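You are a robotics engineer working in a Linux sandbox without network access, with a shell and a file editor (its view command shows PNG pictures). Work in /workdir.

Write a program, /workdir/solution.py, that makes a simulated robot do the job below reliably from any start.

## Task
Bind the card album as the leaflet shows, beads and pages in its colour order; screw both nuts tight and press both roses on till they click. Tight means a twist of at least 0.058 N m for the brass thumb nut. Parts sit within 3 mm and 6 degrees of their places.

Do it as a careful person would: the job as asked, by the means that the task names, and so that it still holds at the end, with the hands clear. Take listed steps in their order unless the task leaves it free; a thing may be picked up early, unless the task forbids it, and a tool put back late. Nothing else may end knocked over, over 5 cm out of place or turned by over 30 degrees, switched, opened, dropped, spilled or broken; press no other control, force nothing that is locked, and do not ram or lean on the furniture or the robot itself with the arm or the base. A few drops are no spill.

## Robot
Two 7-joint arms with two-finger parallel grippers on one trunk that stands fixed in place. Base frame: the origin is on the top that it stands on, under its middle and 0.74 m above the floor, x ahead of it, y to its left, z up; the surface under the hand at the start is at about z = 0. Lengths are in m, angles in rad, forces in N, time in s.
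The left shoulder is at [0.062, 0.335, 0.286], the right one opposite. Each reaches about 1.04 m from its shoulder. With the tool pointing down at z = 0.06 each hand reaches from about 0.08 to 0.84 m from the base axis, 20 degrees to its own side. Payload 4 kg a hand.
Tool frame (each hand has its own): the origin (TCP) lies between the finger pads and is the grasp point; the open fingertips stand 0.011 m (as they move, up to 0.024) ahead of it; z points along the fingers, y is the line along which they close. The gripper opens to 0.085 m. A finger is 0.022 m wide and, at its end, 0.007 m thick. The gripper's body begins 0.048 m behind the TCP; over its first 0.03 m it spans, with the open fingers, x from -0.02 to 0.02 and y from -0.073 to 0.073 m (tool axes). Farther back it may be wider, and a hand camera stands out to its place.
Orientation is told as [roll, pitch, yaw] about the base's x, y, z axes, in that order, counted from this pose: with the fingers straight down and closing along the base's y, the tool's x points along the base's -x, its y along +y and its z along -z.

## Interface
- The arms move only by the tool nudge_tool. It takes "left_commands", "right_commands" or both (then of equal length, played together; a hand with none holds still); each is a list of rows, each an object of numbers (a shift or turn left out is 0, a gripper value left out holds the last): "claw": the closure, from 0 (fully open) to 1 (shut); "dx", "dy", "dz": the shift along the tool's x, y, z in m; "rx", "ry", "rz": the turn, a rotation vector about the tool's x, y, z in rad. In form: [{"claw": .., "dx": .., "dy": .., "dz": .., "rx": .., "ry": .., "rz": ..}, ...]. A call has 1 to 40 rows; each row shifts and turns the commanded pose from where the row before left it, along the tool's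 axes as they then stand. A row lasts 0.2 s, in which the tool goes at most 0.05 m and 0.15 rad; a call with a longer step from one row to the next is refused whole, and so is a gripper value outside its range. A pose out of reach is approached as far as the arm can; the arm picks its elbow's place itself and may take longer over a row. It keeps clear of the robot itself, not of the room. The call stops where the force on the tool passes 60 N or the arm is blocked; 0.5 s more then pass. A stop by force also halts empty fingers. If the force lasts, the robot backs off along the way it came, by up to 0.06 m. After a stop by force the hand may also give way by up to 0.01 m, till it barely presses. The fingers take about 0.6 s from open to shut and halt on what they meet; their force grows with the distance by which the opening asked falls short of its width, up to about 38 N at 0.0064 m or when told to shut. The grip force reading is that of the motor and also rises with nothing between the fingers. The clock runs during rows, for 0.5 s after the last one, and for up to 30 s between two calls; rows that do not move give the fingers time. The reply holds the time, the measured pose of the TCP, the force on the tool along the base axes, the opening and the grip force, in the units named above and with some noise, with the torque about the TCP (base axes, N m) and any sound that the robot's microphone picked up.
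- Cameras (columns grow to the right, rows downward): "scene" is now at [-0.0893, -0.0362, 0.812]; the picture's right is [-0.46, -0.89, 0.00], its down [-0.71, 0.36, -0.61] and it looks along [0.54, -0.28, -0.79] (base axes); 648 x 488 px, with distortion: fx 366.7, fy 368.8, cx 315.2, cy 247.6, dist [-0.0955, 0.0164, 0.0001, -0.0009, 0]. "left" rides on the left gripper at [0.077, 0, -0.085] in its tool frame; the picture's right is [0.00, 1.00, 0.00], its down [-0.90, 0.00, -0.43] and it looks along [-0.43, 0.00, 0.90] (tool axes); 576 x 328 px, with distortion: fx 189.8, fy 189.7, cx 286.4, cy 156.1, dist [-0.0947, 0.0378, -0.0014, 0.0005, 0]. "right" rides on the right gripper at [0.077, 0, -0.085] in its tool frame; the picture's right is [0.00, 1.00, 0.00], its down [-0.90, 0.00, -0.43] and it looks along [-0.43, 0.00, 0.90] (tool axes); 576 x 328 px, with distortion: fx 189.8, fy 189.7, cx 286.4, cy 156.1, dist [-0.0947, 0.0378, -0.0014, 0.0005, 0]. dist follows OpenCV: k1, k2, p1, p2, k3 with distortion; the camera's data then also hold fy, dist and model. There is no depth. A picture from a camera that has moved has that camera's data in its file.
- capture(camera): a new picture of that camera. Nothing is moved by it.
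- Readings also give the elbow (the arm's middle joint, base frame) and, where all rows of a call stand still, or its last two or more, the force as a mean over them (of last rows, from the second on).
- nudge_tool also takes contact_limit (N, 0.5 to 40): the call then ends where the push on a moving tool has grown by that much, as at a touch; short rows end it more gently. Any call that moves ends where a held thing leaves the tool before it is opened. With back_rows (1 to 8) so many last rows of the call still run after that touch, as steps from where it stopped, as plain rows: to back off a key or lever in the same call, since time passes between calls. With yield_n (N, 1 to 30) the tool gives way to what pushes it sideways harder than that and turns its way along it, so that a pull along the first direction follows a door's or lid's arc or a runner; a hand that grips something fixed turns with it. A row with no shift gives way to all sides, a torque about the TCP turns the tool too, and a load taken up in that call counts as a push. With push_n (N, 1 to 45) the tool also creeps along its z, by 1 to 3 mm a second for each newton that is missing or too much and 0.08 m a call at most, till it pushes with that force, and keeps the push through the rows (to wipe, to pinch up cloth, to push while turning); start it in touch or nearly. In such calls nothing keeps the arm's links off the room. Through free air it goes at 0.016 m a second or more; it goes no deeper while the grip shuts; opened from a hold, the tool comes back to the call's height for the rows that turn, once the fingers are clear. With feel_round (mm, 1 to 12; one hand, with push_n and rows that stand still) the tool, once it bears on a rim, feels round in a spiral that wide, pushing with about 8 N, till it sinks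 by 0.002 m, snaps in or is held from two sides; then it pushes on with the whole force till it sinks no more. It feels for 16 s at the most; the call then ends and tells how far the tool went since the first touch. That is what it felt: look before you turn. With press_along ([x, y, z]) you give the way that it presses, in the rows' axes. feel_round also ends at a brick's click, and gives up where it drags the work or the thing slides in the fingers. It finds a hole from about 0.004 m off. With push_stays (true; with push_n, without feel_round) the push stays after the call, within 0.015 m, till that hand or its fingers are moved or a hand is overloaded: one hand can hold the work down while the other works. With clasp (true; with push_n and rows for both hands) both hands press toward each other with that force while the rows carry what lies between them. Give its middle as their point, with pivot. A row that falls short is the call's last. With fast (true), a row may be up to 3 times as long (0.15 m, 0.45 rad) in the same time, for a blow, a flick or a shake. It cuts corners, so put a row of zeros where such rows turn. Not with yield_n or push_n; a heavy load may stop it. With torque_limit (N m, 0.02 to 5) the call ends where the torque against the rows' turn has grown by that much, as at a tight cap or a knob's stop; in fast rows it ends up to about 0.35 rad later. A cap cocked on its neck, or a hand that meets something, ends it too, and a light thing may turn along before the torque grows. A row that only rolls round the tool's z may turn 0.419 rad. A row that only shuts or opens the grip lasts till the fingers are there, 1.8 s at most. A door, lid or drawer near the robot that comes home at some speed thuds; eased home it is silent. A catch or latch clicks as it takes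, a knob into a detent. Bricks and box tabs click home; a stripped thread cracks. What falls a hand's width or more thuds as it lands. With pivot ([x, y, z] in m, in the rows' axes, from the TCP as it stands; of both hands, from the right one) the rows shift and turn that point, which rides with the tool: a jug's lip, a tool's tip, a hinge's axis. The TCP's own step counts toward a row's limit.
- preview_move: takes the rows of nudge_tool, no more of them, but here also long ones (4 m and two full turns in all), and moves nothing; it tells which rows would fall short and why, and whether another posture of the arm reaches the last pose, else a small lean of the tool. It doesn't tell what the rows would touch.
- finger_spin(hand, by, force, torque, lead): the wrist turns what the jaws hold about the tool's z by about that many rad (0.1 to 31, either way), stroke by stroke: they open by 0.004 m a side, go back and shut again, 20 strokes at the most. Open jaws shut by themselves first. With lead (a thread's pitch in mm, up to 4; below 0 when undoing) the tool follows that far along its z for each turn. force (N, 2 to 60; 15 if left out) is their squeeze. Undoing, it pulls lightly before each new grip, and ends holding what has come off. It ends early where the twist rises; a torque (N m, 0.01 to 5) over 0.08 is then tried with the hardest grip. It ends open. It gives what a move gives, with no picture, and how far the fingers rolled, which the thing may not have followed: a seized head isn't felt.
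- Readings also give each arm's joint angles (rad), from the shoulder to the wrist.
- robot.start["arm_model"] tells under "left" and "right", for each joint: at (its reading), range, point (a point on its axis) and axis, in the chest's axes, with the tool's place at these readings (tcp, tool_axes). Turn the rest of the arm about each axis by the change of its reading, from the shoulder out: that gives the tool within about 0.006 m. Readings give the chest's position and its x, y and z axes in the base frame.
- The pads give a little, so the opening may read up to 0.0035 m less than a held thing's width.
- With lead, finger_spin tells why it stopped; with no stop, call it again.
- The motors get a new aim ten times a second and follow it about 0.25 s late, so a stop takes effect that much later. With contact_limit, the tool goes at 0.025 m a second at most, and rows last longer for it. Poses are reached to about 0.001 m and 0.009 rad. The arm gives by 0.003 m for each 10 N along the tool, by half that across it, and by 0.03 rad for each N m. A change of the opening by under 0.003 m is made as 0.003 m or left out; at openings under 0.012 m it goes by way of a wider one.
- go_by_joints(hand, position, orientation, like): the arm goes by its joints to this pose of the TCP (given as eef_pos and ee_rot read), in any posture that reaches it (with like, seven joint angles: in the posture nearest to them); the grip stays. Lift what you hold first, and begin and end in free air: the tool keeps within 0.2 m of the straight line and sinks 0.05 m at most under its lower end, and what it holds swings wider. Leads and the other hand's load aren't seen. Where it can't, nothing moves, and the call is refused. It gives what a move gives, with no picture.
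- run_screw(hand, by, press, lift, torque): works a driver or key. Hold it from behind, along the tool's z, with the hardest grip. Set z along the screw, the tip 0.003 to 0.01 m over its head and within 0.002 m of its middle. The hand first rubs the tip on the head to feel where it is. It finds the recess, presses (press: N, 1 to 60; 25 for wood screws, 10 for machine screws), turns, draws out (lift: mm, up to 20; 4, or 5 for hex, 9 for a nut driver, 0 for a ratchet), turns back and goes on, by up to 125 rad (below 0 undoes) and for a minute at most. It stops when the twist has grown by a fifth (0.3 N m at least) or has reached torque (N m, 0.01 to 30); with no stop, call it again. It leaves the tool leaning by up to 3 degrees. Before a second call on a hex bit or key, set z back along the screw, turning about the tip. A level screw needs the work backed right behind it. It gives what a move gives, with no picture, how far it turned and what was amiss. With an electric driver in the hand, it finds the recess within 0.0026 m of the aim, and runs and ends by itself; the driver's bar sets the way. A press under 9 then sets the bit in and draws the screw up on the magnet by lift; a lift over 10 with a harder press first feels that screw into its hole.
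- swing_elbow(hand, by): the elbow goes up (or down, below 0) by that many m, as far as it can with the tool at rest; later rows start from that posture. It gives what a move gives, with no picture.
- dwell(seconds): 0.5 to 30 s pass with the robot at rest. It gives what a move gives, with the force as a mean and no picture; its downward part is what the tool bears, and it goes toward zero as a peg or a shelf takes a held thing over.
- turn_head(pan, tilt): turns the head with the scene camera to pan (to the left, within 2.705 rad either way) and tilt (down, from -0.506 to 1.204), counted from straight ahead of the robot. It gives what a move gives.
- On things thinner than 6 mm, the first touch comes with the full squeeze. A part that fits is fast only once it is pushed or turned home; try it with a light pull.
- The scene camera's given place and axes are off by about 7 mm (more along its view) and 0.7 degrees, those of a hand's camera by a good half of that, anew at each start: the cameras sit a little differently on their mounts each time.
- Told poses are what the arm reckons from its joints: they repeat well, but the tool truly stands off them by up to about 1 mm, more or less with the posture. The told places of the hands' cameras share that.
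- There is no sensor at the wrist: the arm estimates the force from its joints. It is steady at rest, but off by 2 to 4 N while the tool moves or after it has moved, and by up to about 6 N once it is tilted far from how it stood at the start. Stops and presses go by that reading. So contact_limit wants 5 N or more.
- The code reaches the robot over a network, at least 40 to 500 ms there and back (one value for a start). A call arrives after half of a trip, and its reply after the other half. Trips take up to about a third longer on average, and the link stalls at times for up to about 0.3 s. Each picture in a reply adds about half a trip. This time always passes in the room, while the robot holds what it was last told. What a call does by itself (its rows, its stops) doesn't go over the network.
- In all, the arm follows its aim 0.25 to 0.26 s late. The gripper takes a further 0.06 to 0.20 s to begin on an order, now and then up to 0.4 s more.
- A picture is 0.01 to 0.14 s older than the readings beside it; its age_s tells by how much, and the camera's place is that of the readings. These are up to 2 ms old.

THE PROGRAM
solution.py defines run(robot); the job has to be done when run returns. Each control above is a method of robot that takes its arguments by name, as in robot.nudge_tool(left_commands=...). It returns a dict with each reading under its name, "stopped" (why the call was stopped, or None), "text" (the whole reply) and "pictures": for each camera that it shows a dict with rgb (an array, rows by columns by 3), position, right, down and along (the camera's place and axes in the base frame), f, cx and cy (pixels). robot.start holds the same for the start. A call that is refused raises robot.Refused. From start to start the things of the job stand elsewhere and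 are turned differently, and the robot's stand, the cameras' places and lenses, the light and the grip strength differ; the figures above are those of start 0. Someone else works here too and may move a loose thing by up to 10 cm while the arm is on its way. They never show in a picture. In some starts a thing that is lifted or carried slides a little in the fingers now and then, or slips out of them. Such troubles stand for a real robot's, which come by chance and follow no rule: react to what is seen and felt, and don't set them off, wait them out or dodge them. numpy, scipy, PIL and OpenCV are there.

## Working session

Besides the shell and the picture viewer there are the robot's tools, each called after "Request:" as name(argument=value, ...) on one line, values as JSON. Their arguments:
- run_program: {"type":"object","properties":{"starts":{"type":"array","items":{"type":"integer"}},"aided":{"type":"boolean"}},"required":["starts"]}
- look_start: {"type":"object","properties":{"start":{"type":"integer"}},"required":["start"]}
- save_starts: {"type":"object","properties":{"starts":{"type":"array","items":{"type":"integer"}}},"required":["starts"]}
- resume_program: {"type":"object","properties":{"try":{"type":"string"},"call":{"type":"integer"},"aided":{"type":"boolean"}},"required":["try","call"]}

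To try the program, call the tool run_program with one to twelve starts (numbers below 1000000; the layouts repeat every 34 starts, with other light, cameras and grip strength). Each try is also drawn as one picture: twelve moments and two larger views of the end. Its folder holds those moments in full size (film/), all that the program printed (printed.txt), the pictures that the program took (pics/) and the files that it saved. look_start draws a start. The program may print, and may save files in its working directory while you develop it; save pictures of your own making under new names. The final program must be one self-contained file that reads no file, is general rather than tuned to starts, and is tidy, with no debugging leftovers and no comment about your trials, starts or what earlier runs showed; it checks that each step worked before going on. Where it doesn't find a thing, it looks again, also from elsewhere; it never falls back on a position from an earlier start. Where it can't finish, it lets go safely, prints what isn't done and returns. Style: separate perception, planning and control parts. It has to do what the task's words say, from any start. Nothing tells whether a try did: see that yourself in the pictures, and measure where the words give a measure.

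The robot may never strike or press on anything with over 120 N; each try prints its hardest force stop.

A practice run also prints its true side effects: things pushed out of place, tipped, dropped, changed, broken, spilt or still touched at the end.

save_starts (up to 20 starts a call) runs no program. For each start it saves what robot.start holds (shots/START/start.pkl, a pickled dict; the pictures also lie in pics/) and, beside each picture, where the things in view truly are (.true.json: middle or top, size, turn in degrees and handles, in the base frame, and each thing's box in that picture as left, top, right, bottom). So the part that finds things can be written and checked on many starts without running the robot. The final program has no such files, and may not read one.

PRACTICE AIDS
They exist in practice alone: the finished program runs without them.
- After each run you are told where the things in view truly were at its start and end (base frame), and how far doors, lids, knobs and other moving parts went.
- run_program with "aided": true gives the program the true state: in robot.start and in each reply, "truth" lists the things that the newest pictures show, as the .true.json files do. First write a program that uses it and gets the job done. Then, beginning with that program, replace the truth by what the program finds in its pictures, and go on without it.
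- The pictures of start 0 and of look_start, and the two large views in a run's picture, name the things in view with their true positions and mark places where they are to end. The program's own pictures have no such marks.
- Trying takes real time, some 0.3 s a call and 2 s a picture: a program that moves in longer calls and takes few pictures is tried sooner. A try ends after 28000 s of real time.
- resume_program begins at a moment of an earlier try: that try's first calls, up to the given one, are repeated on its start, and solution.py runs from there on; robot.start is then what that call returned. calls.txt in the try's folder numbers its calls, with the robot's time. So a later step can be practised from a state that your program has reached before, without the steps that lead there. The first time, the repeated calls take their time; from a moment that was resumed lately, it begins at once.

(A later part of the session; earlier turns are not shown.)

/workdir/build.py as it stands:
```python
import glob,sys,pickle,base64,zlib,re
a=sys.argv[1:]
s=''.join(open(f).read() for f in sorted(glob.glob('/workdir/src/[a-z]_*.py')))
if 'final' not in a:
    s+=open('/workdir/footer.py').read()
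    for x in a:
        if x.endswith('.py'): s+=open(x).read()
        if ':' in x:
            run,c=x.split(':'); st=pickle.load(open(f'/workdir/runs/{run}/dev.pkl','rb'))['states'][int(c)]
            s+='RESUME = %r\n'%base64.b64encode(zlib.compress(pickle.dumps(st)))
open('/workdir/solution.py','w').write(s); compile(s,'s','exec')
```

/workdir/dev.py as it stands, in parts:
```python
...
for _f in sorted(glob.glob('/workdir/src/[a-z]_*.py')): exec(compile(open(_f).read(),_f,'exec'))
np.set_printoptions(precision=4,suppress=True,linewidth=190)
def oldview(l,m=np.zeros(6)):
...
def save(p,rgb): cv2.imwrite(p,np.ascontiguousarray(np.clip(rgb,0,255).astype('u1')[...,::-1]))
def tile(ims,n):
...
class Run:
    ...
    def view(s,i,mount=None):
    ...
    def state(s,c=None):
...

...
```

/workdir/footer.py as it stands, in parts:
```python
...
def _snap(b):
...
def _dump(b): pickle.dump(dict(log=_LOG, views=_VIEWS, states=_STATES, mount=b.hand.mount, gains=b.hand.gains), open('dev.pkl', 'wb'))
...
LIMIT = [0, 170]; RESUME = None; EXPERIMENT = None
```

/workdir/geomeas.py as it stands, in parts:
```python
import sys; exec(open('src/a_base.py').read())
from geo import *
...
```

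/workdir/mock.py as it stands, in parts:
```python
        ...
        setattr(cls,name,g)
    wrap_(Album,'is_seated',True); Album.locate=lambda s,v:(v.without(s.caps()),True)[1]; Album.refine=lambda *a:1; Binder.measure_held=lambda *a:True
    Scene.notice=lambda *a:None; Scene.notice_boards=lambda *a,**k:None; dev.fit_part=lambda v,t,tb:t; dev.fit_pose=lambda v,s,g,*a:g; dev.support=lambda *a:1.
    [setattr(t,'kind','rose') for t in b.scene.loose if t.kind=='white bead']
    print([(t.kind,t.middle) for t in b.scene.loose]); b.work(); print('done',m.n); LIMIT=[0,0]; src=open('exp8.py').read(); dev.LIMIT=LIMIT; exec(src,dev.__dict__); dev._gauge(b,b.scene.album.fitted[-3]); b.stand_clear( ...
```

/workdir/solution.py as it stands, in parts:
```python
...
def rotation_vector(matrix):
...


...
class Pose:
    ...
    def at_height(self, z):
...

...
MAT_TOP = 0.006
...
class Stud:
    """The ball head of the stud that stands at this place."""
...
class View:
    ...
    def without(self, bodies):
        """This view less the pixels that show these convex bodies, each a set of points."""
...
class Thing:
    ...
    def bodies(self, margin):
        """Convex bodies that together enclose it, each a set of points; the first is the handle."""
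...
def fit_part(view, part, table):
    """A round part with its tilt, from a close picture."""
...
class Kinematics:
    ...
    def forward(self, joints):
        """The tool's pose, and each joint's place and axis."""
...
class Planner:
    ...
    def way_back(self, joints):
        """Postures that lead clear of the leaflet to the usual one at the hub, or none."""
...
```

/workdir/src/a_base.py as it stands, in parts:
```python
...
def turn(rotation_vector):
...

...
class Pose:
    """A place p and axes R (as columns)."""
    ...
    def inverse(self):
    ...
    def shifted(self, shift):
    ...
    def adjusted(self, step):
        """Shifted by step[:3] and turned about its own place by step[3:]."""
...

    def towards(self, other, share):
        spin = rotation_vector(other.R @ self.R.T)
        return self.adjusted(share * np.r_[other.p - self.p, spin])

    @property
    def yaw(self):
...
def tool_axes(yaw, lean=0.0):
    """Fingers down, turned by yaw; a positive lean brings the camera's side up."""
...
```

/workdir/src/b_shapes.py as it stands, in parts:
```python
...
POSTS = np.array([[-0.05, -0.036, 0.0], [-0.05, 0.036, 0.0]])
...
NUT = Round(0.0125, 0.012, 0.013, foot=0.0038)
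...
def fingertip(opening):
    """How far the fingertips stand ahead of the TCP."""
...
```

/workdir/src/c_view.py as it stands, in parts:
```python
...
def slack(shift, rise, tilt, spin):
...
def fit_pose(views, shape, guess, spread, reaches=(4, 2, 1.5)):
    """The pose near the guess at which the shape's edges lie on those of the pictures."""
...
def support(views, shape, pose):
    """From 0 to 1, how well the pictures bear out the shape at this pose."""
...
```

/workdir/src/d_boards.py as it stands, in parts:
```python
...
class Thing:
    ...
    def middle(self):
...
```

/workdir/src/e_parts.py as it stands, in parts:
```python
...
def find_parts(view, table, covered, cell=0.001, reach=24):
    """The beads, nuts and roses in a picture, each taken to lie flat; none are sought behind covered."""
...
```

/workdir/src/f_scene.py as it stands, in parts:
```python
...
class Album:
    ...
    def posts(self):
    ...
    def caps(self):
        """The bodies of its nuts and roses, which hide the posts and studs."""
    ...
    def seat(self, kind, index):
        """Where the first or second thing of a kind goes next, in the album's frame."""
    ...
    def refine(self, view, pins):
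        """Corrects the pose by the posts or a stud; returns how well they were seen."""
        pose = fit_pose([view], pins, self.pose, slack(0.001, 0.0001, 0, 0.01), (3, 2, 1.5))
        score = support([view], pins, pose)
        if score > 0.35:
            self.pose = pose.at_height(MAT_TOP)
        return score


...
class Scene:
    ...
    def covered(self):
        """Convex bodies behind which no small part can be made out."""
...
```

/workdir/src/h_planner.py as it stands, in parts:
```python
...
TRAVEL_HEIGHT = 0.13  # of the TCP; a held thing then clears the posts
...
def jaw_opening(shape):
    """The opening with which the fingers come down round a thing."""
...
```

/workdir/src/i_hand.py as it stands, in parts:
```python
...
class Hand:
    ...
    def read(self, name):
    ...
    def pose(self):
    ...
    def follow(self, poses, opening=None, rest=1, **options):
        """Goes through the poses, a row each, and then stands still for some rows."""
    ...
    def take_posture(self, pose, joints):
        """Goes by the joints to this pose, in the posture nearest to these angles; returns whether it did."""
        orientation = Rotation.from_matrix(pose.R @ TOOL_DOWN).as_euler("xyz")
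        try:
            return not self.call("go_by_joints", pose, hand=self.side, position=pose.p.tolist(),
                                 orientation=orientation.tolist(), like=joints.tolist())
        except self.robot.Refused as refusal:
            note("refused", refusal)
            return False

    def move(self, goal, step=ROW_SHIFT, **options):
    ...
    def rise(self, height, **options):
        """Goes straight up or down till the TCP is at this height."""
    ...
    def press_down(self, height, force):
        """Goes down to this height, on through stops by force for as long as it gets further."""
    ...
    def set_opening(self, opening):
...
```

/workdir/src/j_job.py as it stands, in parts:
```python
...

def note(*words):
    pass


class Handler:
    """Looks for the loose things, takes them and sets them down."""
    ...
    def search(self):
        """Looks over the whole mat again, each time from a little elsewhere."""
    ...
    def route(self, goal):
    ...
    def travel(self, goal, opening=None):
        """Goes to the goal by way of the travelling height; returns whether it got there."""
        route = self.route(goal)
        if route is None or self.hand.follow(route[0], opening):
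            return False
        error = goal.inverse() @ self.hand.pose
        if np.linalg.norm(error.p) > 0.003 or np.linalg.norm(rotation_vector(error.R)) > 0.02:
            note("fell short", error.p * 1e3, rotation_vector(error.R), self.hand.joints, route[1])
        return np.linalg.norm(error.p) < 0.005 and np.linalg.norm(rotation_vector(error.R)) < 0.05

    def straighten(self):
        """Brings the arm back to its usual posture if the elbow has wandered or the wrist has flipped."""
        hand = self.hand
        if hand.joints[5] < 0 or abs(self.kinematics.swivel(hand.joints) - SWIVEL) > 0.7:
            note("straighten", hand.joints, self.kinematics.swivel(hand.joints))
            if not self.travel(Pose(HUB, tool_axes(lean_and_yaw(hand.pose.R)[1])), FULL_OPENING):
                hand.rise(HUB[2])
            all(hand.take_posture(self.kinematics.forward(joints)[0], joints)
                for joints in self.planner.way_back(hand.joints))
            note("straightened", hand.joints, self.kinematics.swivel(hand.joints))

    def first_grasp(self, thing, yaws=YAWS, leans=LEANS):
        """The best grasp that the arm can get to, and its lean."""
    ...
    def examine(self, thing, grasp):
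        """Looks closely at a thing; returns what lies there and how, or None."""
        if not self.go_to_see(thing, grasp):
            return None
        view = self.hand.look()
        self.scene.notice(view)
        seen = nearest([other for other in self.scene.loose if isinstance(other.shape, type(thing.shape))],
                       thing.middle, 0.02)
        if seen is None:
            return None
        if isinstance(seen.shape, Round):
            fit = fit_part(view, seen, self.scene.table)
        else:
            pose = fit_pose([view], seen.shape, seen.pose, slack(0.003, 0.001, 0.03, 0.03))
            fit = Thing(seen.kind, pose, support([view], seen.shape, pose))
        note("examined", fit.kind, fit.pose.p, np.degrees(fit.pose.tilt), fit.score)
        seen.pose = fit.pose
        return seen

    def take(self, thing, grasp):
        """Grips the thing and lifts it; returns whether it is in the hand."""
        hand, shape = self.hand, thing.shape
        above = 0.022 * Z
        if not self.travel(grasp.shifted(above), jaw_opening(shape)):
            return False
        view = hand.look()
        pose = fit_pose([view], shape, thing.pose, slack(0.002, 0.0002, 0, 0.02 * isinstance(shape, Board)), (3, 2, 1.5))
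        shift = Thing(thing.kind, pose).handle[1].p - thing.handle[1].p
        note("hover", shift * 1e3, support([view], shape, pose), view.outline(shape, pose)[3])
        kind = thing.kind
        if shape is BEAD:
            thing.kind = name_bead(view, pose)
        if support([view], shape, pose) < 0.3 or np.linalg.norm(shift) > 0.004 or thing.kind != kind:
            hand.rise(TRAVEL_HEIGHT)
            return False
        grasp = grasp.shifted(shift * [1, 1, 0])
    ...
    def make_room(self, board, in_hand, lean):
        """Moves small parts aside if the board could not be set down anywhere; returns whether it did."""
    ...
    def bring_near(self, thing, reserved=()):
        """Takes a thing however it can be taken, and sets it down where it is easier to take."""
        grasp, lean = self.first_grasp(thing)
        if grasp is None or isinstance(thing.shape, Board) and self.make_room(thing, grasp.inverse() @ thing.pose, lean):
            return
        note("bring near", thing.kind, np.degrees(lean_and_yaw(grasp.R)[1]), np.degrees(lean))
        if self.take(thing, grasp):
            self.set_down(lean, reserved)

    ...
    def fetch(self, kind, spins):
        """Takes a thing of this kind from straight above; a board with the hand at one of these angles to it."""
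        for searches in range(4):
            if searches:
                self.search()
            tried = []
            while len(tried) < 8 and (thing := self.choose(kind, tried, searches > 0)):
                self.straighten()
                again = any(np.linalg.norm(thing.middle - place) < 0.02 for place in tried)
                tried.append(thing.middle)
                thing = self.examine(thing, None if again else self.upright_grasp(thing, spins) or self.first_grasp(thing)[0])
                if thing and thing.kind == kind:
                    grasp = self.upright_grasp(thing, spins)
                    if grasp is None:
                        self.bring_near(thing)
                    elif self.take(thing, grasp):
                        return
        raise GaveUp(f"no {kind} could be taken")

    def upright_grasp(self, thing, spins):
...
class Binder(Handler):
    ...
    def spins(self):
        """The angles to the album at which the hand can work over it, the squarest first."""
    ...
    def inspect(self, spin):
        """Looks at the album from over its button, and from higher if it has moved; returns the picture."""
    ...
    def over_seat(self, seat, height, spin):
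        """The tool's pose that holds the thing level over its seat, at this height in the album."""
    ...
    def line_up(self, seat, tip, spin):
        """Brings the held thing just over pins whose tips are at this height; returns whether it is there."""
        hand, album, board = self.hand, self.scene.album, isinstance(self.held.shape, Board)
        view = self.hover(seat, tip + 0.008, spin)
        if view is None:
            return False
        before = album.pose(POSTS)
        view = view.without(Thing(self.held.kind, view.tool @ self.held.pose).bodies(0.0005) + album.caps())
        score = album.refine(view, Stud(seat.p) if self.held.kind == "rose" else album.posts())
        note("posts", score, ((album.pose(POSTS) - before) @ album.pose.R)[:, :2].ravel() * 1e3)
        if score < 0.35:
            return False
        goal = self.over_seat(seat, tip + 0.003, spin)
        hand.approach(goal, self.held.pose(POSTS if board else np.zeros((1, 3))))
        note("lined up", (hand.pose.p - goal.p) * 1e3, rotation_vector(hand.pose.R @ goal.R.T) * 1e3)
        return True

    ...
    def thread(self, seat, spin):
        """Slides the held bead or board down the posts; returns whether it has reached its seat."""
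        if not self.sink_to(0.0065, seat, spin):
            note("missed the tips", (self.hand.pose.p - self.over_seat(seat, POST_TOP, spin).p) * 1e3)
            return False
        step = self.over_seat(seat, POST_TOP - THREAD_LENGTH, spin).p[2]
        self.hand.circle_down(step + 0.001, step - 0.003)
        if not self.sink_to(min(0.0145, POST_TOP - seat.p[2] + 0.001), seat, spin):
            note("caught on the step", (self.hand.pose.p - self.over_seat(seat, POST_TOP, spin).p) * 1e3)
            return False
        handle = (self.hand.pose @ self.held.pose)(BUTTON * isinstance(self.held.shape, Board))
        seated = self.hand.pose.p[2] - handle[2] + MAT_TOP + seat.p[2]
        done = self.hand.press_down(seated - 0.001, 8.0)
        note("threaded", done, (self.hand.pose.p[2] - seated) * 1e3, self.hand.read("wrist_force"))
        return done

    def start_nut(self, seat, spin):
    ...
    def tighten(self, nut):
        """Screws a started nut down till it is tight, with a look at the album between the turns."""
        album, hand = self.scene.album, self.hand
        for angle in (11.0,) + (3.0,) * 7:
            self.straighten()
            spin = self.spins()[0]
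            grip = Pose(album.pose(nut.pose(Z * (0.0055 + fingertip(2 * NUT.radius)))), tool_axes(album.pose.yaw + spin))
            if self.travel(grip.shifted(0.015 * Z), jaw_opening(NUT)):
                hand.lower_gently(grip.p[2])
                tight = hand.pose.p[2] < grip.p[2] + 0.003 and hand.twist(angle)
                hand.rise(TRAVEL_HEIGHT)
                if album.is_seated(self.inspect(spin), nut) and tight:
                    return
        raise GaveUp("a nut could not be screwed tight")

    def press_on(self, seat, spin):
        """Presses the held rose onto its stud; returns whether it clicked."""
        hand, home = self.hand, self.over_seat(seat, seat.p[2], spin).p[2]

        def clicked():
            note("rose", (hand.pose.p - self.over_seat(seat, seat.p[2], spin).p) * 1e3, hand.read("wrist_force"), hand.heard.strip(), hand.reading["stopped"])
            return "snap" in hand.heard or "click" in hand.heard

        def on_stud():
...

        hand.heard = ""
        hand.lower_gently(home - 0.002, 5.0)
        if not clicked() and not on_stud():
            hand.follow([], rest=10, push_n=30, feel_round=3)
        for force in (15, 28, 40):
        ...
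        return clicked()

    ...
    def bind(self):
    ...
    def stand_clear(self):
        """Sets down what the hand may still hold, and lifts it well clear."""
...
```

View /workdir/runs/019_start353/film.png

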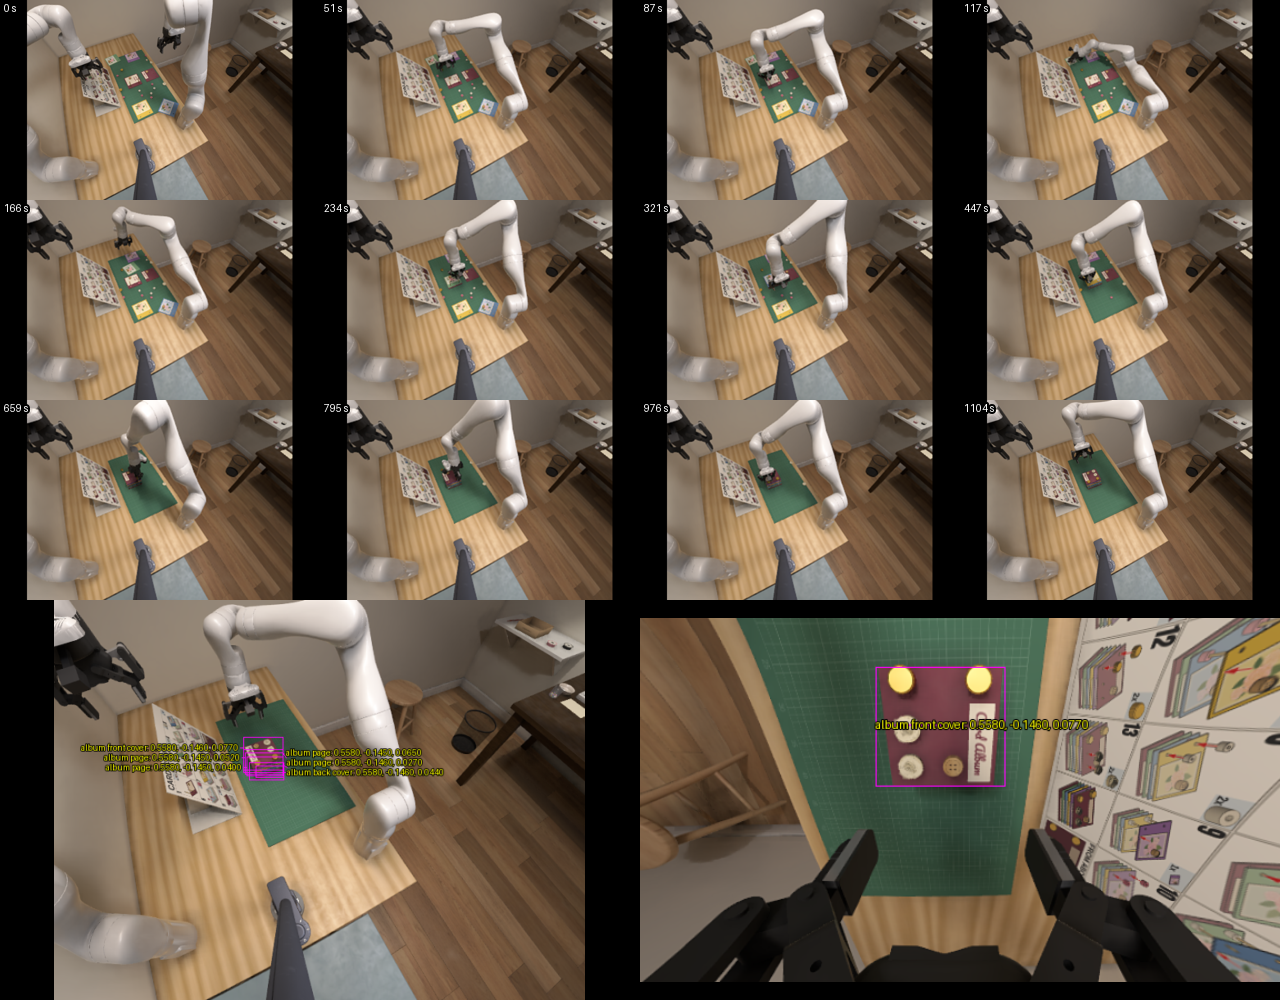

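```bash
cd /workdir && cat > t10.py <<'E'
from dev import *
import re,collections
G=collections.defaultdict(list)
for d in sorted(glob.glob('runs/019_*')):
    s=open(d+'/notes.txt').read(); tq=re.search(r'TORQUE (\S+)',s).group(1)
    m=re.findall(r'GAUGE (\d) \[([^\]]*)\].*\n.*open (\S+)',s)
    for k,a,o in m:
        a=np.array(a.split(),float); G[tq=='0.080',k].append(np.r_[a[1:]-a[0],a[-1]-float(o)])
    r=Run(d.split('/')[1]); print(d,tq,collections.Counter(l[3].get('heard') for l in r.log if l[3].get('heard')), [(l[0],l[3]['heard']) for l in r.log if l[3].get('heard') and l[3]['heard']!='snap'])
for k in sorted(G): A=np.array(G[k]); print(k,len(A),A.mean(0).round(3),A.std(0).round(2)); print('   released',A[:,-1])
E
python t10.py
```

```text
runs/019_start342 0.080 Counter({'snap': 2}) []
runs/019_start345 0.080 Counter({'snap': 2}) []
runs/019_start351 0.100 Counter({'snap': 2}) []
runs/019_start353 0.080 Counter({'snap': 2}) []
runs/019_start358 0.080 Counter({'snap': 2, 'thud': 1}) [(456, 'thud')]
runs/019_start359 0.080 Counter({'snap': 2}) []
runs/019_start361 0.130 Counter({'snap': 2}) []
runs/019_start362 0.100 Counter() []
runs/019_start366 0.100 Counter({'snap': 2}) []
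runs/019_start367 0.080 Counter({'snap': 2}) []
runs/019_start368 0.080 Counter({'snap': 2}) []
runs/019_start369 0.080 Counter({'snap': 2}) []
(False, '0') 3 [ 0.007  0.017  0.01  -0.017 -0.07  -0.043  0.     0.007] [0.04 0.06 0.06 0.05 0.03 0.05 0.04 0.  ]
   released [0.01 0.   0.01]
(False, '1') 3 [ 0.08   0.053  0.033  0.07   0.047 -0.033 -0.107  0.057] [0.02 0.02 0.01 0.01 0.04 0.03 0.13 0.07]
   released [ 0.07  0.13 -0.03]
(True, '0') 8 [ 0.02   0.003  0.032  0.063  0.004 -0.015 -0.021  0.005] [0.04 0.07 0.07 0.07 0.07 0.07 0.09 0.01]
   released [ 0.01  0.    0.   -0.01  0.03  0.    0.    0.01]
(True, '1') 8 [0.055 0.066 0.075 0.015 0.016 0.051 0.099 0.078] [0.05 0.08 0.05 0.06 0.06 0.06 0.05 0.03]
   released [0.03 0.12 0.09 0.09 0.09 0.1  0.05 0.05]
```

```bash
cd /workdir && cat > t9.py <<'E'
from dev import *
r=Run('019_start362'); st=r.state(313); al=st['scene'].album
rng=np.random.default_rng(0)
for p in (89,93,97,101,105):
    v=r.view(p); po=fit_pose([v],al.posts(),al.pose,slack(0.001,0.0001,0,0.01),(3,2,1.5))
    top=al.top()
    print(p,((po(POSTS)-al.pose(POSTS))@al.pose.R)[:,:2].ravel()*1e3,support([v],al.posts(),po),support([v],al.posts(),al.pose),'board',support([v],top.shape,al.pose@top.pose))
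# what the score is when the album is elsewhere
import re
S=[];B=[];G=[]
for d in sorted(glob.glob('runs/019_*')):
    r=Run(d.split('/')[1])
    for l in open(d+'/notes.txt'):
        m=re.match(r'c(\d+) p(\d+) t\d+ posts',l)
        if m:
            al=r.state(int(m.group(1)))['scene'].album; v=r.view(int(m.group(2))); top=al.top()
            if top.kind=='front cover': continue
            for k in range(2):
                a=rng.uniform(0,7); g=al.pose.adjusted(np.r_[rng.uniform(.006,.05)*np.array([np.cos(a),np.sin(a),0]),0,0,rng.uniform(-.2,.2)])
                po=fit_pose([v],al.posts(),g,slack(0.001,0.0001,0,0.01),(3,2,1.5)); S.append(support([v],al.posts(),po))
print(np.percentile(S,[10,50,75,90,97,100]))
E
python t9.py; grep -h "nut touch" runs/019_*/notes.txt | awk '{printf "%s ",$6}'; echo; grep -h -E ' posts 0\.[34]' runs/019_*/notes.txt | wc -l; grep -E 'twist 17' runs/019_start342/notes.txt
```

```text
89 [ 0.0479 -0.0147  0.5539 -0.0164] 0.3346415341550022 0.34092724666290336 board 0.7408055978493813
93 [ 0.0118 -0.1397  0.4875 -0.1412] 0.31724934653360376 0.32035724402081933 board 0.7272767923518885
97 [ 0.1386 -0.0726  0.4164 -0.0731] 0.3059946465269159 0.30425297873285256 board 0.7432437369651241
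101 [0.0972 0.0844 0.623  0.0824] 0.30889235981858554 0.30219586895290407 board 0.7144366085213741
105 [0.0143 0.0456 0.4292 0.0444] 0.29738838879454976 0.2918913082949729 board 0.7106571695986693
[0.0213 0.1344 0.1859 0.233  0.302  0.4582]
-3.749 -4.015 -3.745 -2.394 -3.819 -4.179 -3.663 -3.413 -3.274 -2.689 -3.785 -3.348 -3.236 -3.432 -3.280 -4.377 -3.780 -3.782 -3.351 -0.828 -3.225 -3.165 -3.350 -4.730 
18
c400 p100 t656 twist 17.000 14.486 6 None  [ 578.2 -190.3  102.8]
c470 p110 t962 twist 17.000 14.661 6 None  [ 509.7 -207.4  103.8]
```

```bash
cd /workdir && sed -n '/===== nut 0/,/nut touch/p' runs/019_start358/notes.txt | cut -c1-150; grep -h lost runs/01[0-8]*/notes.txt; cat > t9.py <<'E'
from dev import *
import re
for d in sorted(glob.glob('runs/019_*')):
    s=open(d+'/notes.txt').read()
    for c in re.findall(r'c(\d+) p\d+ t\d+ lost',s):
        r=Run(d.split('/')[1]); c=int(c)
        for l in r.log:
            if c-1<=l[0]<=c: print(d[-3:],l[0],l[2],l[3]['t'],l[3]['right_eef_pos'],l[3]['right_gripper_width'],l[3].get('stopped'),l[3].get('heard'))
r=Run('019_start358'); save('o.png',tile([r.view(p).rgb for p in (118,119,128,129,130,131)],2))
E
python t9.py
```

```text
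c448 p117 t843 ===== nut 0
c450 p118 t846 examined nut [ 0.4425 -0.0947  0.0059] 0.000 0.920
c452 p119 t849 hover [0.4621 0.1558 0.0069] 0.849 1.000
c454 p119 t854 gripped 0.024 [ 0.2   0.   25.05] [ 0.2   0.11 25.05]
c456 p119 t856   stop: nudge_tool stopped in row 1 (right hand): the held thing left the tool; the comma [0.4495, -0.1022, 0.1302] [-1.3, -0.5, -0.1]
c456 p119 t856 lost nut [ 0.4495 -0.1022  0.1302]
c456 p119 t856 search
c472 p127 t893 album True [-0.0291 -0.2532  0.    ] -0.024 0.827
c474 p128 t896 examined nut [ 0.7347 -0.1473  0.0059] 0.000 0.855
c474 p128 t896 bring near nut 0.000 -10.000
c476 p129 t899 hover [-0.0259  0.2681 -0.0023] 0.825 1.000
c478 p129 t903 gripped 0.025 [ 6.18 -0.   26.48] [ 6.18 -0.78 26.48]
c485 p130 t913 examined nut [ 0.7027 -0.1516  0.006 ] 0.000 0.877
c487 p131 t916 hover [ 0.4824  0.9132 -0.0141] 0.843 1.000
c489 p131 t921 gripped 0.025 [ 0.33  0.   25.36] [ 0.33  0.54 25.36]
c492 p132 t925 held [0.97 0.04 1.03] [ 0. -0. -0.] 0.715
c492 p132 t925 posts 0.639 [-0.06  0.35  0.05  0.35]
c493 p132 t927 lined up [ 0.0664 -0.5734 -0.2887] [-0.    0.   -4.81]
c494 p132 t929   stop: nudge_tool stopped in row 3 (right hand): the force on the tool changed by as muc [0.5125, -0.1861, 0.108] [-1.0, -1.0, -0.8]
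c495 p132 t934 nut touch -2.689
c59 p18 t122 lost green page [ 0.8373 -0.1091  0.1304]
c199 p47 t414 lost blue page [ 0.6661 -0.318   0.1293]
c212 p52 t440 lost blue page [ 0.6672 -0.3229  0.1301]
c232 p59 t369 lost white bead [ 0.4542 -0.3934  0.1302]
353 77 {'right_commands': 2} 135.1 [0.689, -0.1612, 0.0353] 0.0221 None None
353 78 {'right_commands': 4} 136.3 [0.6897, -0.1615, 0.1293] 0.0 stopped in row 4 (right hand): the held thing left the tool; the commanded pose is now the measured one None
358 147 {'right_commands': 2} 282.3 [0.2766, -0.2934, 0.0376] 0.0221 None None
358 148 {'right_commands': 4} 283.7 [0.2762, -0.2939, 0.1296] 0.0 stopped in row 4 (right hand): the held thing left the tool; the commanded pose is now the measured one None
358 314 {'right_commands': 4} 582.0 [0.9042, -0.2986, 0.13] 0.0221 None None
358 315 {'right_commands': 9} 584.3 [0.7424, -0.2533, 0.1299] 0.0 stopped in row 6 (right hand): the held thing left the tool; the commanded pose is now the measured one None
358 455 {'right_commands': 4} 855.2 [0.4434, -0.0943, 0.1304] 0.0224 None None
358 456 {'right_commands': 5} 856.3 [0.4495, -0.1022, 0.1302] 0.0 stopped in row 1 (right hand): the held thing left the tool; the commanded pose is now the measured one thud
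362 156 {'right_commands': 2} 292.9 [0.2372, -0.2605, 0.0405] 0.022 None None
362 157 {'right_commands': 3} 294.1 [0.2372, -0.2608, 0.1294] 0.0 stopped in row 3 (right hand): the held thing left the tool; the commanded pose is now the measured one None
362 254 {'right_commands': 2} 486.2 [0.3266, -0.0975, 0.0343] 0.022 None None
362 255 {'right_commands': 4} 487.4 [0.3267, -0.0976, 0.1305] 0.0 stopped in row 4 (right hand): the held thing left the tool; the commanded pose is now the measured one None
367 345 {'right_commands': 2} 519.0 [0.608, -0.3035, 0.0362] 0.0221 None None
367 346 {'right_commands': 4} 520.0 [0.6081, -0.3034, 0.1302] 0.0 stopped in row 4 (right hand): the held thing left the tool; the commanded pose is now the measured one None
```

View /workdir/o.png

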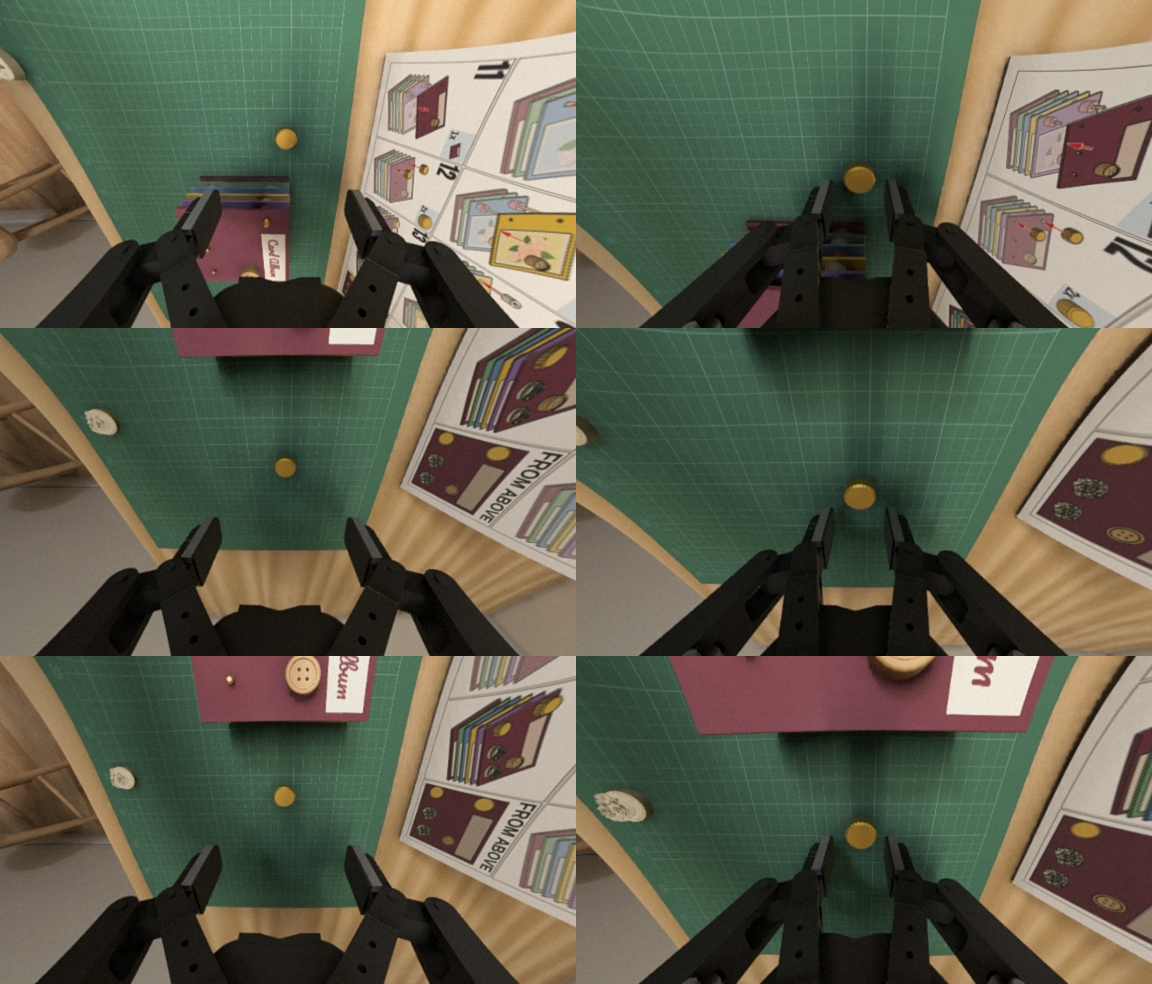

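```bash
cd /workdir && cat > t9.py <<'E'
from dev import *
for n,rg in (('019_start351',None),('019_start358',range(120,146))):
    r=Run(n); last=None
    for k in sorted(r.d['states']):
        st=r.state(k); x=[t.middle[:2].round(3).tolist() for t in st['scene'].loose if t.kind=='nut']
        if x!=last: print(n,k,st['pics'],x)
        last=x
r=Run('019_start358'); sc=r.state(530)['scene']; sc.album.fitted.pop()
ims=[]
for p in list(range(120,128))+list(range(139,147)):
    v=r.view(p); print(p,v.camera.p,[(t.kind,t.middle[:2].round(3).tolist()) for t in find_parts(v,sc.table,sc.covered())])
    if p in(120,121,123,126): ims.append(v.rgb)
save('o.png',tile(ims,2))
E
python t9.py; grep -E 'examined nut' runs/019_start351/notes.txt runs/019_start358/notes.txt
```

```text
019_start351 22 9 [[0.669, -0.102], [0.626, -0.041]]
019_start351 40 13 [[0.669, -0.102], [0.629, -0.04]]
019_start351 58 17 [[0.669, -0.102], [0.629, -0.041]]
019_start351 91 26 [[0.67, -0.101], [0.627, -0.04]]
019_start351 445 108 []
019_start358 22 9 [[0.736, -0.147]]
019_start358 58 17 [[0.736, -0.147], [0.444, -0.093]]
019_start358 105 29 [[0.444, -0.093], [0.737, -0.147]]
019_start358 123 33 [[0.737, -0.147], [0.444, -0.094]]
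019_start358 362 99 [[0.737, -0.147]]
019_start358 424 111 [[0.737, -0.147], [0.445, -0.095]]
019_start358 530 139 []
120 [ 0.1817 -0.1952  0.2918] [('rose', [0.366, -0.384])]
121 [ 0.3413 -0.2051  0.2619] [('nut', [0.444, -0.093]), ('rose', [0.367, -0.387])]
122 [ 0.5017 -0.2054  0.2623] [('nut', [0.738, -0.146])]
123 [ 0.5674 -0.0971  0.2417] [('nut', [0.738, -0.147]), ('rose', [0.442, -0.095])]
124 [ 0.8479 -0.2109  0.2842] [('nut', [0.735, -0.146])]
125 [ 0.7547 -0.21    0.2619] [('rose', [0.681, -0.343]), ('nut', [0.735, -0.146])]
126 [ 0.5942 -0.2106  0.2614] []
127 [ 0.5177 -0.1356  0.2226] [('rose', [0.681, -0.343]), ('nut', [0.738, -0.147])]
139 [ 0.1684 -0.1855  0.2928] [('nut', [0.446, -0.094]), ('rose', [0.366, -0.383])]
140 [ 0.3279 -0.1959  0.2623] [('nut', [0.444, -0.094]), ('rose', [0.367, -0.387])]
141 [ 0.4885 -0.1957  0.262 ] [('nut', [0.442, -0.094])]
142 [ 0.5521 -0.0874  0.2416] [('rose', [0.442, -0.095])]
143 [ 0.835  -0.2015  0.2843] []
144 [ 0.7407 -0.2014  0.2616] [('rose', [0.681, -0.343])]
145 [ 0.5806 -0.2011  0.2621] [('nut', [0.442, -0.094]), ('rose', [0.368, -0.384])]
146 [ 0.3658 -0.0908  0.2217] [('nut', [0.444, -0.095])]
runs/019_start351/notes.txt:c398 p98 t663 examined nut [ 0.6695 -0.102   0.006 ] 0.000 0.893
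runs/019_start351/notes.txt:c466 p116 t941 examined nut [ 0.6273 -0.042   0.006 ] 0.000 0.919
runs/019_start358/notes.txt:c450 p118 t846 examined nut [ 0.4425 -0.0947  0.0059] 0.000 0.920
runs/019_start358/notes.txt:c474 p128 t896 examined nut [ 0.7347 -0.1473  0.0059] 0.000 0.855
runs/019_start358/notes.txt:c485 p130 t913 examined nut [ 0.7027 -0.1516  0.006 ] 0.000 0.877
runs/019_start358/notes.txt:c549 p146 t1192 examined nut [ 0.4423 -0.0947  0.0059] 0.000 0.916
```

View /workdir/o.png

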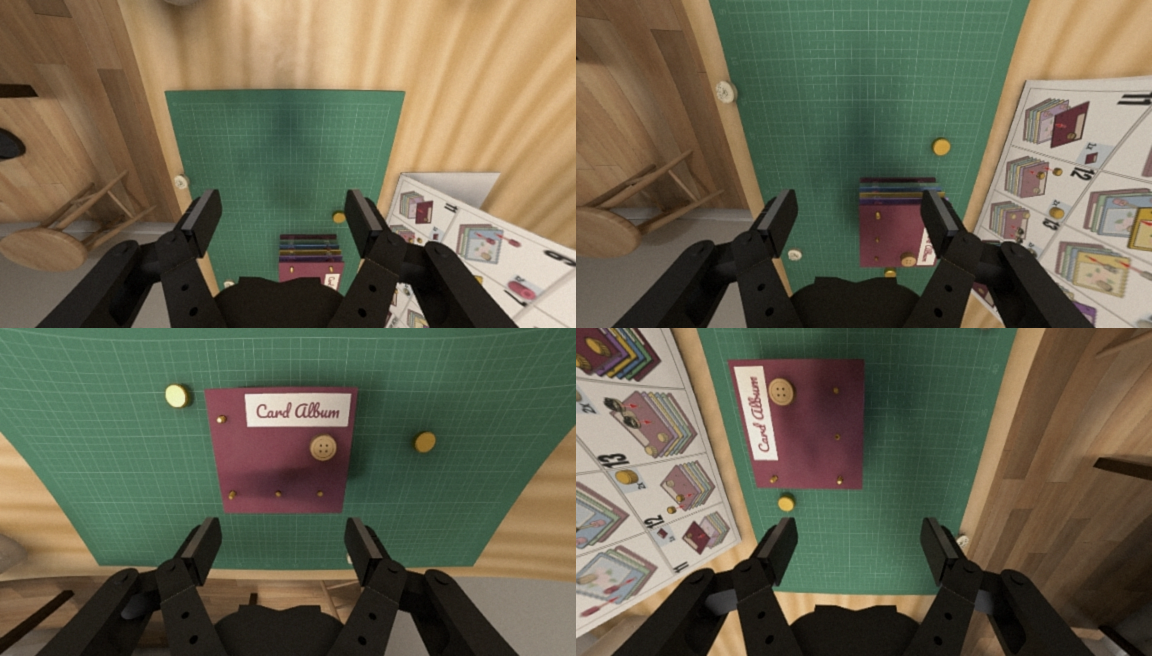

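```bash
cd /workdir && python - <<'E'
def sub(p,a,b):
    s=open(p).read(); assert s.count(a)==1,(p,a,s.count(a)); open(p,'w').write(s.replace(a,b))
J='src/j_job.py'
sub(J,'''        before = album.pose(POSTS)
        view = view.without(Thing(self.held.kind, view.tool @ self.held.pose).bodies(0.0005) + album.caps())
        score = album.refine(view, Stud(seat.p) if self.held.kind == "rose" else album.posts())
        note("posts", score, ((album.pose(POSTS) - before) @ album.pose.R)[:, :2].ravel() * 1e3)
        if score < 0.35:
            return False
''','''        view = view.without(Thing(self.held.kind, view.tool @ self.held.pose).bodies(0.0005) + album.caps())
        pins = Stud(seat.p) if self.held.kind == "rose" else album.posts()
        note("posts", support([view], pins, album.pose), album.is_in_place(view))
        if not album.refine(view, pins) and not album.is_in_place(view):
            return False
''')
sub('src/f_scene.py','''        """Corrects the pose by the posts or a stud; returns how well they were seen."""
        pose = fit_pose([view], pins, self.pose, slack(0.001, 0.0001, 0, 0.01), (3, 2, 1.5))
        score = support([view], pins, pose)
        if score > 0.35:
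            self.pose = pose.at_height(MAT_TOP)
        return score
''','''        """Corrects the pose by the posts or a stud; returns whether they could be made out."""
        pose = fit_pose([view], pins, self.pose, slack(0.001, 0.0001, 0, 0.01), (3, 2, 1.5))
        seen = support([view], pins, pose) > 0.35
        if seen:
            self.pose = pose.at_height(MAT_TOP)
        return seen

    def is_in_place(self, view):
        """Whether the picture shows the uppermost board where it is thought to be."""
        top = self.top()
        pose = fit_pose([view], top.shape, self.pose @ top.pose, slack(0.0005, 0.0005, 0.005, 0.005), (1.5,))
        return support([view], top.shape, pose) > 0.55
''')
sub(J,'''        if isinstance(seen.shape, Round):
            fit = fit_part(view, seen, self.scene.table)
        else:
            pose = fit_pose([view], seen.shape, seen.pose, slack(0.003, 0.001, 0.03, 0.03))
            fit = Thing(seen.kind, pose, support([view], seen.shape, pose))
        note("examined", fit.kind, fit.pose.p, np.degrees(fit.pose.tilt), fit.score)
        seen.pose = fit.pose
        return seen
''','''        if isinstance(seen.shape, Round):
            seen.pose = fit_part(view, seen, self.scene.table).pose
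        else:
            seen.pose = fit_pose([view], seen.shape, seen.pose, slack(0.003, 0.001, 0.03, 0.03))
        note("examined", seen.kind, seen.pose.p, np.degrees(seen.pose.tilt), support([view], seen.shape, seen.pose))
        return seen
''')
sub(J,'''            all(hand.take_posture(self.kinematics.forward(joints)[0], joints)
                for joints in self.planner.way_back(hand.joints))
''','''            for joints in self.planner.way_back(hand.joints):
                if not hand.take_posture(self.kinematics.forward(joints)[0], joints):
                    break
''')
sub(J,'''        if np.linalg.norm(error.p) > 0.003 or np.linalg.norm(rotation_vector(error.R)) > 0.02:
            note("fell short", error.p * 1e3, rotation_vector(error.R), self.hand.joints, route[1])
''','''        note("fell short", error.p * 1e3, rotation_vector(error.R)) if np.linalg.norm(error.p) > 0.003 else None
''')
sub(J,'''        done = self.hand.press_down(seated - 0.001, 8.0)
        note("threaded", done, (self.hand.pose.p[2] - seated) * 1e3, self.hand.read("wrist_force"))
        return done
''','''        return self.hand.press_down(seated - 0.001, 8.0)
''')
sub(J,'''            note("rose", (hand.pose.p - self.over_seat(seat, seat.p[2], spin).p) * 1e3, hand.read("wrist_force"), hand.heard.strip(), hand.reading["stopped"])
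''','')
sub(J,'''        if not clicked() and not on_stud():
''','''        note("rose", (hand.pose.p - self.over_seat(seat, seat.p[2], spin).p) * 1e3, hand.heard.strip())
        if not clicked() and not on_stud():
''')
sub(J,'''def note(*words):
    pass


''','')
sub('src/i_hand.py','''        except self.robot.Refused as refusal:
            note("refused", refusal)
''','''        except self.robot.Refused:
            note("refused")
''')
sub('dev.py',"np.set_printoptions","def note(*w): pass\nnp.set_printoptions")
sub('build.py',"if 'final' not in a:","""if 'final' in a:
    import ast
    L=s.split('\\n'); drop=set()
    for n in ast.walk(ast.parse(s)):
        if isinstance(n,ast.Expr) and L[n.lineno-1].strip().startswith('note('): drop|=set(range(n.lineno-1,n.end_lineno))
    s='\\n'.join(l for i,l in enumerate(L) if i not in drop); assert 'note(' not in s
else:""")
E
cat > lint.py <<'E'
import ast,re,builtins,symtable
s=open('/workdir/solution.py').read(); T=ast.parse(s)
for i,l in enumerate(s.split('\n')):
    if len(l)>120: print('long',i+1,len(l))
words=re.findall(r'\w+',s)
import collections; C=collections.Counter(words)
for n in ast.walk(T):
    if isinstance(n,(ast.FunctionDef,ast.ClassDef)) and C[n.name]==1 and not n.name.startswith('__'): print('unused def',n.name)
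    if isinstance(n,ast.FunctionDef):
        st={x.id for x in ast.walk(n) if isinstance(x,ast.Name) and isinstance(x.ctx,ast.Store)}|{a.arg for a in n.args.args}
        ld={x.id for x in ast.walk(n) if isinstance(x,ast.Name) and isinstance(x.ctx,ast.Load)}
        u=st-ld-{'_','self'}
        if u: print('unused in',n.name,u)
top=symtable.symtable(s,'s','exec'); G={x.get_name() for x in top.get_symbols() if x.is_assigned() or x.is_imported()}
print('unused globals',[g for g in G if C[g]==1])
def walk(t):
    for x in t.get_symbols():
        if x.is_global() and x.get_name() not in G and not hasattr(builtins,x.get_name()): print('undefined',x.get_name(),t.get_name())
    for c in t.get_children(): walk(c)
walk(top)
E
python build.py final && python lint.py; wc solution.py
cat > t9.py <<'E'
from dev import *
import re,collections
rng=np.random.default_rng(0); S=collections.defaultdict(list)
for d in sorted(glob.glob('runs/019_*')):
    r=Run(d.split('/')[1]); kind=None
    for l in open(d+'/notes.txt'):
        if '=====' in l: kind=l.split('=====')[1].strip()[:-2]
        m=re.match(r'c(\d+) p(\d+) t\d+ posts',l)
        if m and 'bead' in kind:
            al=r.state(int(m.group(1)))['scene'].album; v=r.view(int(m.group(2))); S['right'].append(al.is_in_place(v)); a=rng.uniform(0,7)
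            al.pose=al.pose.adjusted(np.r_[rng.uniform(.004,.05)*np.array([np.cos(a),np.sin(a),0]),0,0,rng.uniform(-.1,.1)]); S['wrong'].append(al.is_in_place(v))
print({k:(len(v),sum(v)) for k,v in S.items()})
E
python t9.py
```

```text
long 1514 121
long 1595 121
long 1627 126
long 1755 121
unused in square_candidates {'score'}
unused def towards
unused globals []
undefined self top
undefined boards top
undefined thing top
 1853  9953 88877 solution.py
{'right': (127, np.int64(127)), 'wrong': (127, np.int64(0))}
```

```bash
cd /workdir && python - <<'E'
def sub(p,a,b):
    s=open(p).read(); assert s.count(a)==1,(p,a,s.count(a)); open(p,'w').write(s.replace(a,b))
J='src/j_job.py'
sub('src/a_base.py','''    def towards(self, other, share):
        spin = rotation_vector(other.R @ self.R.T)
        return self.adjusted(share * np.r_[other.p - self.p, spin])

''','')
sub(J,'''        pose = fit_pose([view], shape, thing.pose, slack(0.002, 0.0002, 0, 0.02 * isinstance(shape, Board)), (3, 2, 1.5))
''','''        spread = slack(0.002, 0.0002, 0, 0.02 * isinstance(shape, Board))
        pose = fit_pose([view], shape, thing.pose, spread, (3, 2, 1.5))
''')
sub(J,'''        if grasp is None or isinstance(thing.shape, Board) and self.make_room(thing, grasp.inverse() @ thing.pose, lean):
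            return
''','''        if grasp is None:
            return
        if isinstance(thing.shape, Board) and self.make_room(thing, grasp.inverse() @ thing.pose, lean):
            return
''')
sub(J,'''                thing = self.examine(thing, None if again else self.upright_grasp(thing, spins) or self.first_grasp(thing)[0])
''','''                grasp = None if again else self.upright_grasp(thing, spins) or self.first_grasp(thing)[0]
                thing = self.examine(thing, grasp)
''')
sub(J,'''            grip = Pose(album.pose(nut.pose(Z * (0.0055 + fingertip(2 * NUT.radius)))), tool_axes(album.pose.yaw + spin))
''','''            place = album.pose(nut.pose(Z * (0.0055 + fingertip(2 * NUT.radius))))
            grip = Pose(place, tool_axes(album.pose.yaw + spin))
''')
E
python build.py final && python lint.py
cat > exp10.py <<'E'
LIMIT[1]=520
def _gauge(b,nut):
    h=b.hand; al=b.scene.album; spin=b.spins()[0]
    grip=Pose(al.pose(nut.pose(Z*(0.0055+fingertip(2*NUT.radius)))),tool_axes(al.pose.yaw+spin)); b.travel(grip.shifted(.015*Z),jaw_opening(NUT)); h.move(grip)
    a=0.
    for da in (0,.03,.05,.05):
        h.set_opening(0.0); T=[h.read('wrist_torque')[2]]; a+=da
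        h.follow([grip@Pose(np.zeros(3),turn(Z*a))],rest=0); T.append(h.read('wrist_torque')[2])
        h.set_opening(.033); T.append(h.read('wrist_torque')[2])
        note('GAUGE',da,*T,'rise',T[1]-T[0],'released',T[1]-T[2])
    h.rise(TRAVEL_HEIGHT); b.inspect(spin)
def EXPERIMENT(b):
    try: b.bind(); note('DONE')
    except GaveUp as e: note('GAVEUP',e); return
    LIMIT[0]=_T[0]; _snap(b); _dump(b)
    for t in b.scene.album.fitted:
        if t.kind=='nut': _gauge(b,t)
    b.stand_clear()
E
sed -i "s/exp8.py/exp10.py/; s/\[setattr(t,'kind','rose') for t in b.scene.loose if t.kind=='white bead'\]/[(setattr(t,'kind','rose'),setattr(t,'pose',Pose.level(.68,-.3,.006))) for t in b.scene.loose if t.kind=='white bead']/; s/Album.refine=lambda \*a:1;/Album.refine=lambda *a:0; wrap_(Album,'is_in_place',True);/" mock.py; python mock.py | tail -8 | cut -c1-160; python build.py exp10.py
```

```text
unused in square_candidates {'score'}
unused globals []
undefined self top
undefined boards top
undefined thing top
seated rose [0. 0. 0.] [0. 0. 0.] 1.0
done 68
GAUGE 0 0 0 0 rise 0 released 0
GAUGE 0.03 0 0 0 rise 0 released 0
GAUGE 0.05 0 0 0 rise 0 released 0
GAUGE 0.05 0 0 0 rise 0 released 0
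album True [0. 0. 0.] 0.0 1.0
[ 0.5964 -0.1375  0.22  ]
```

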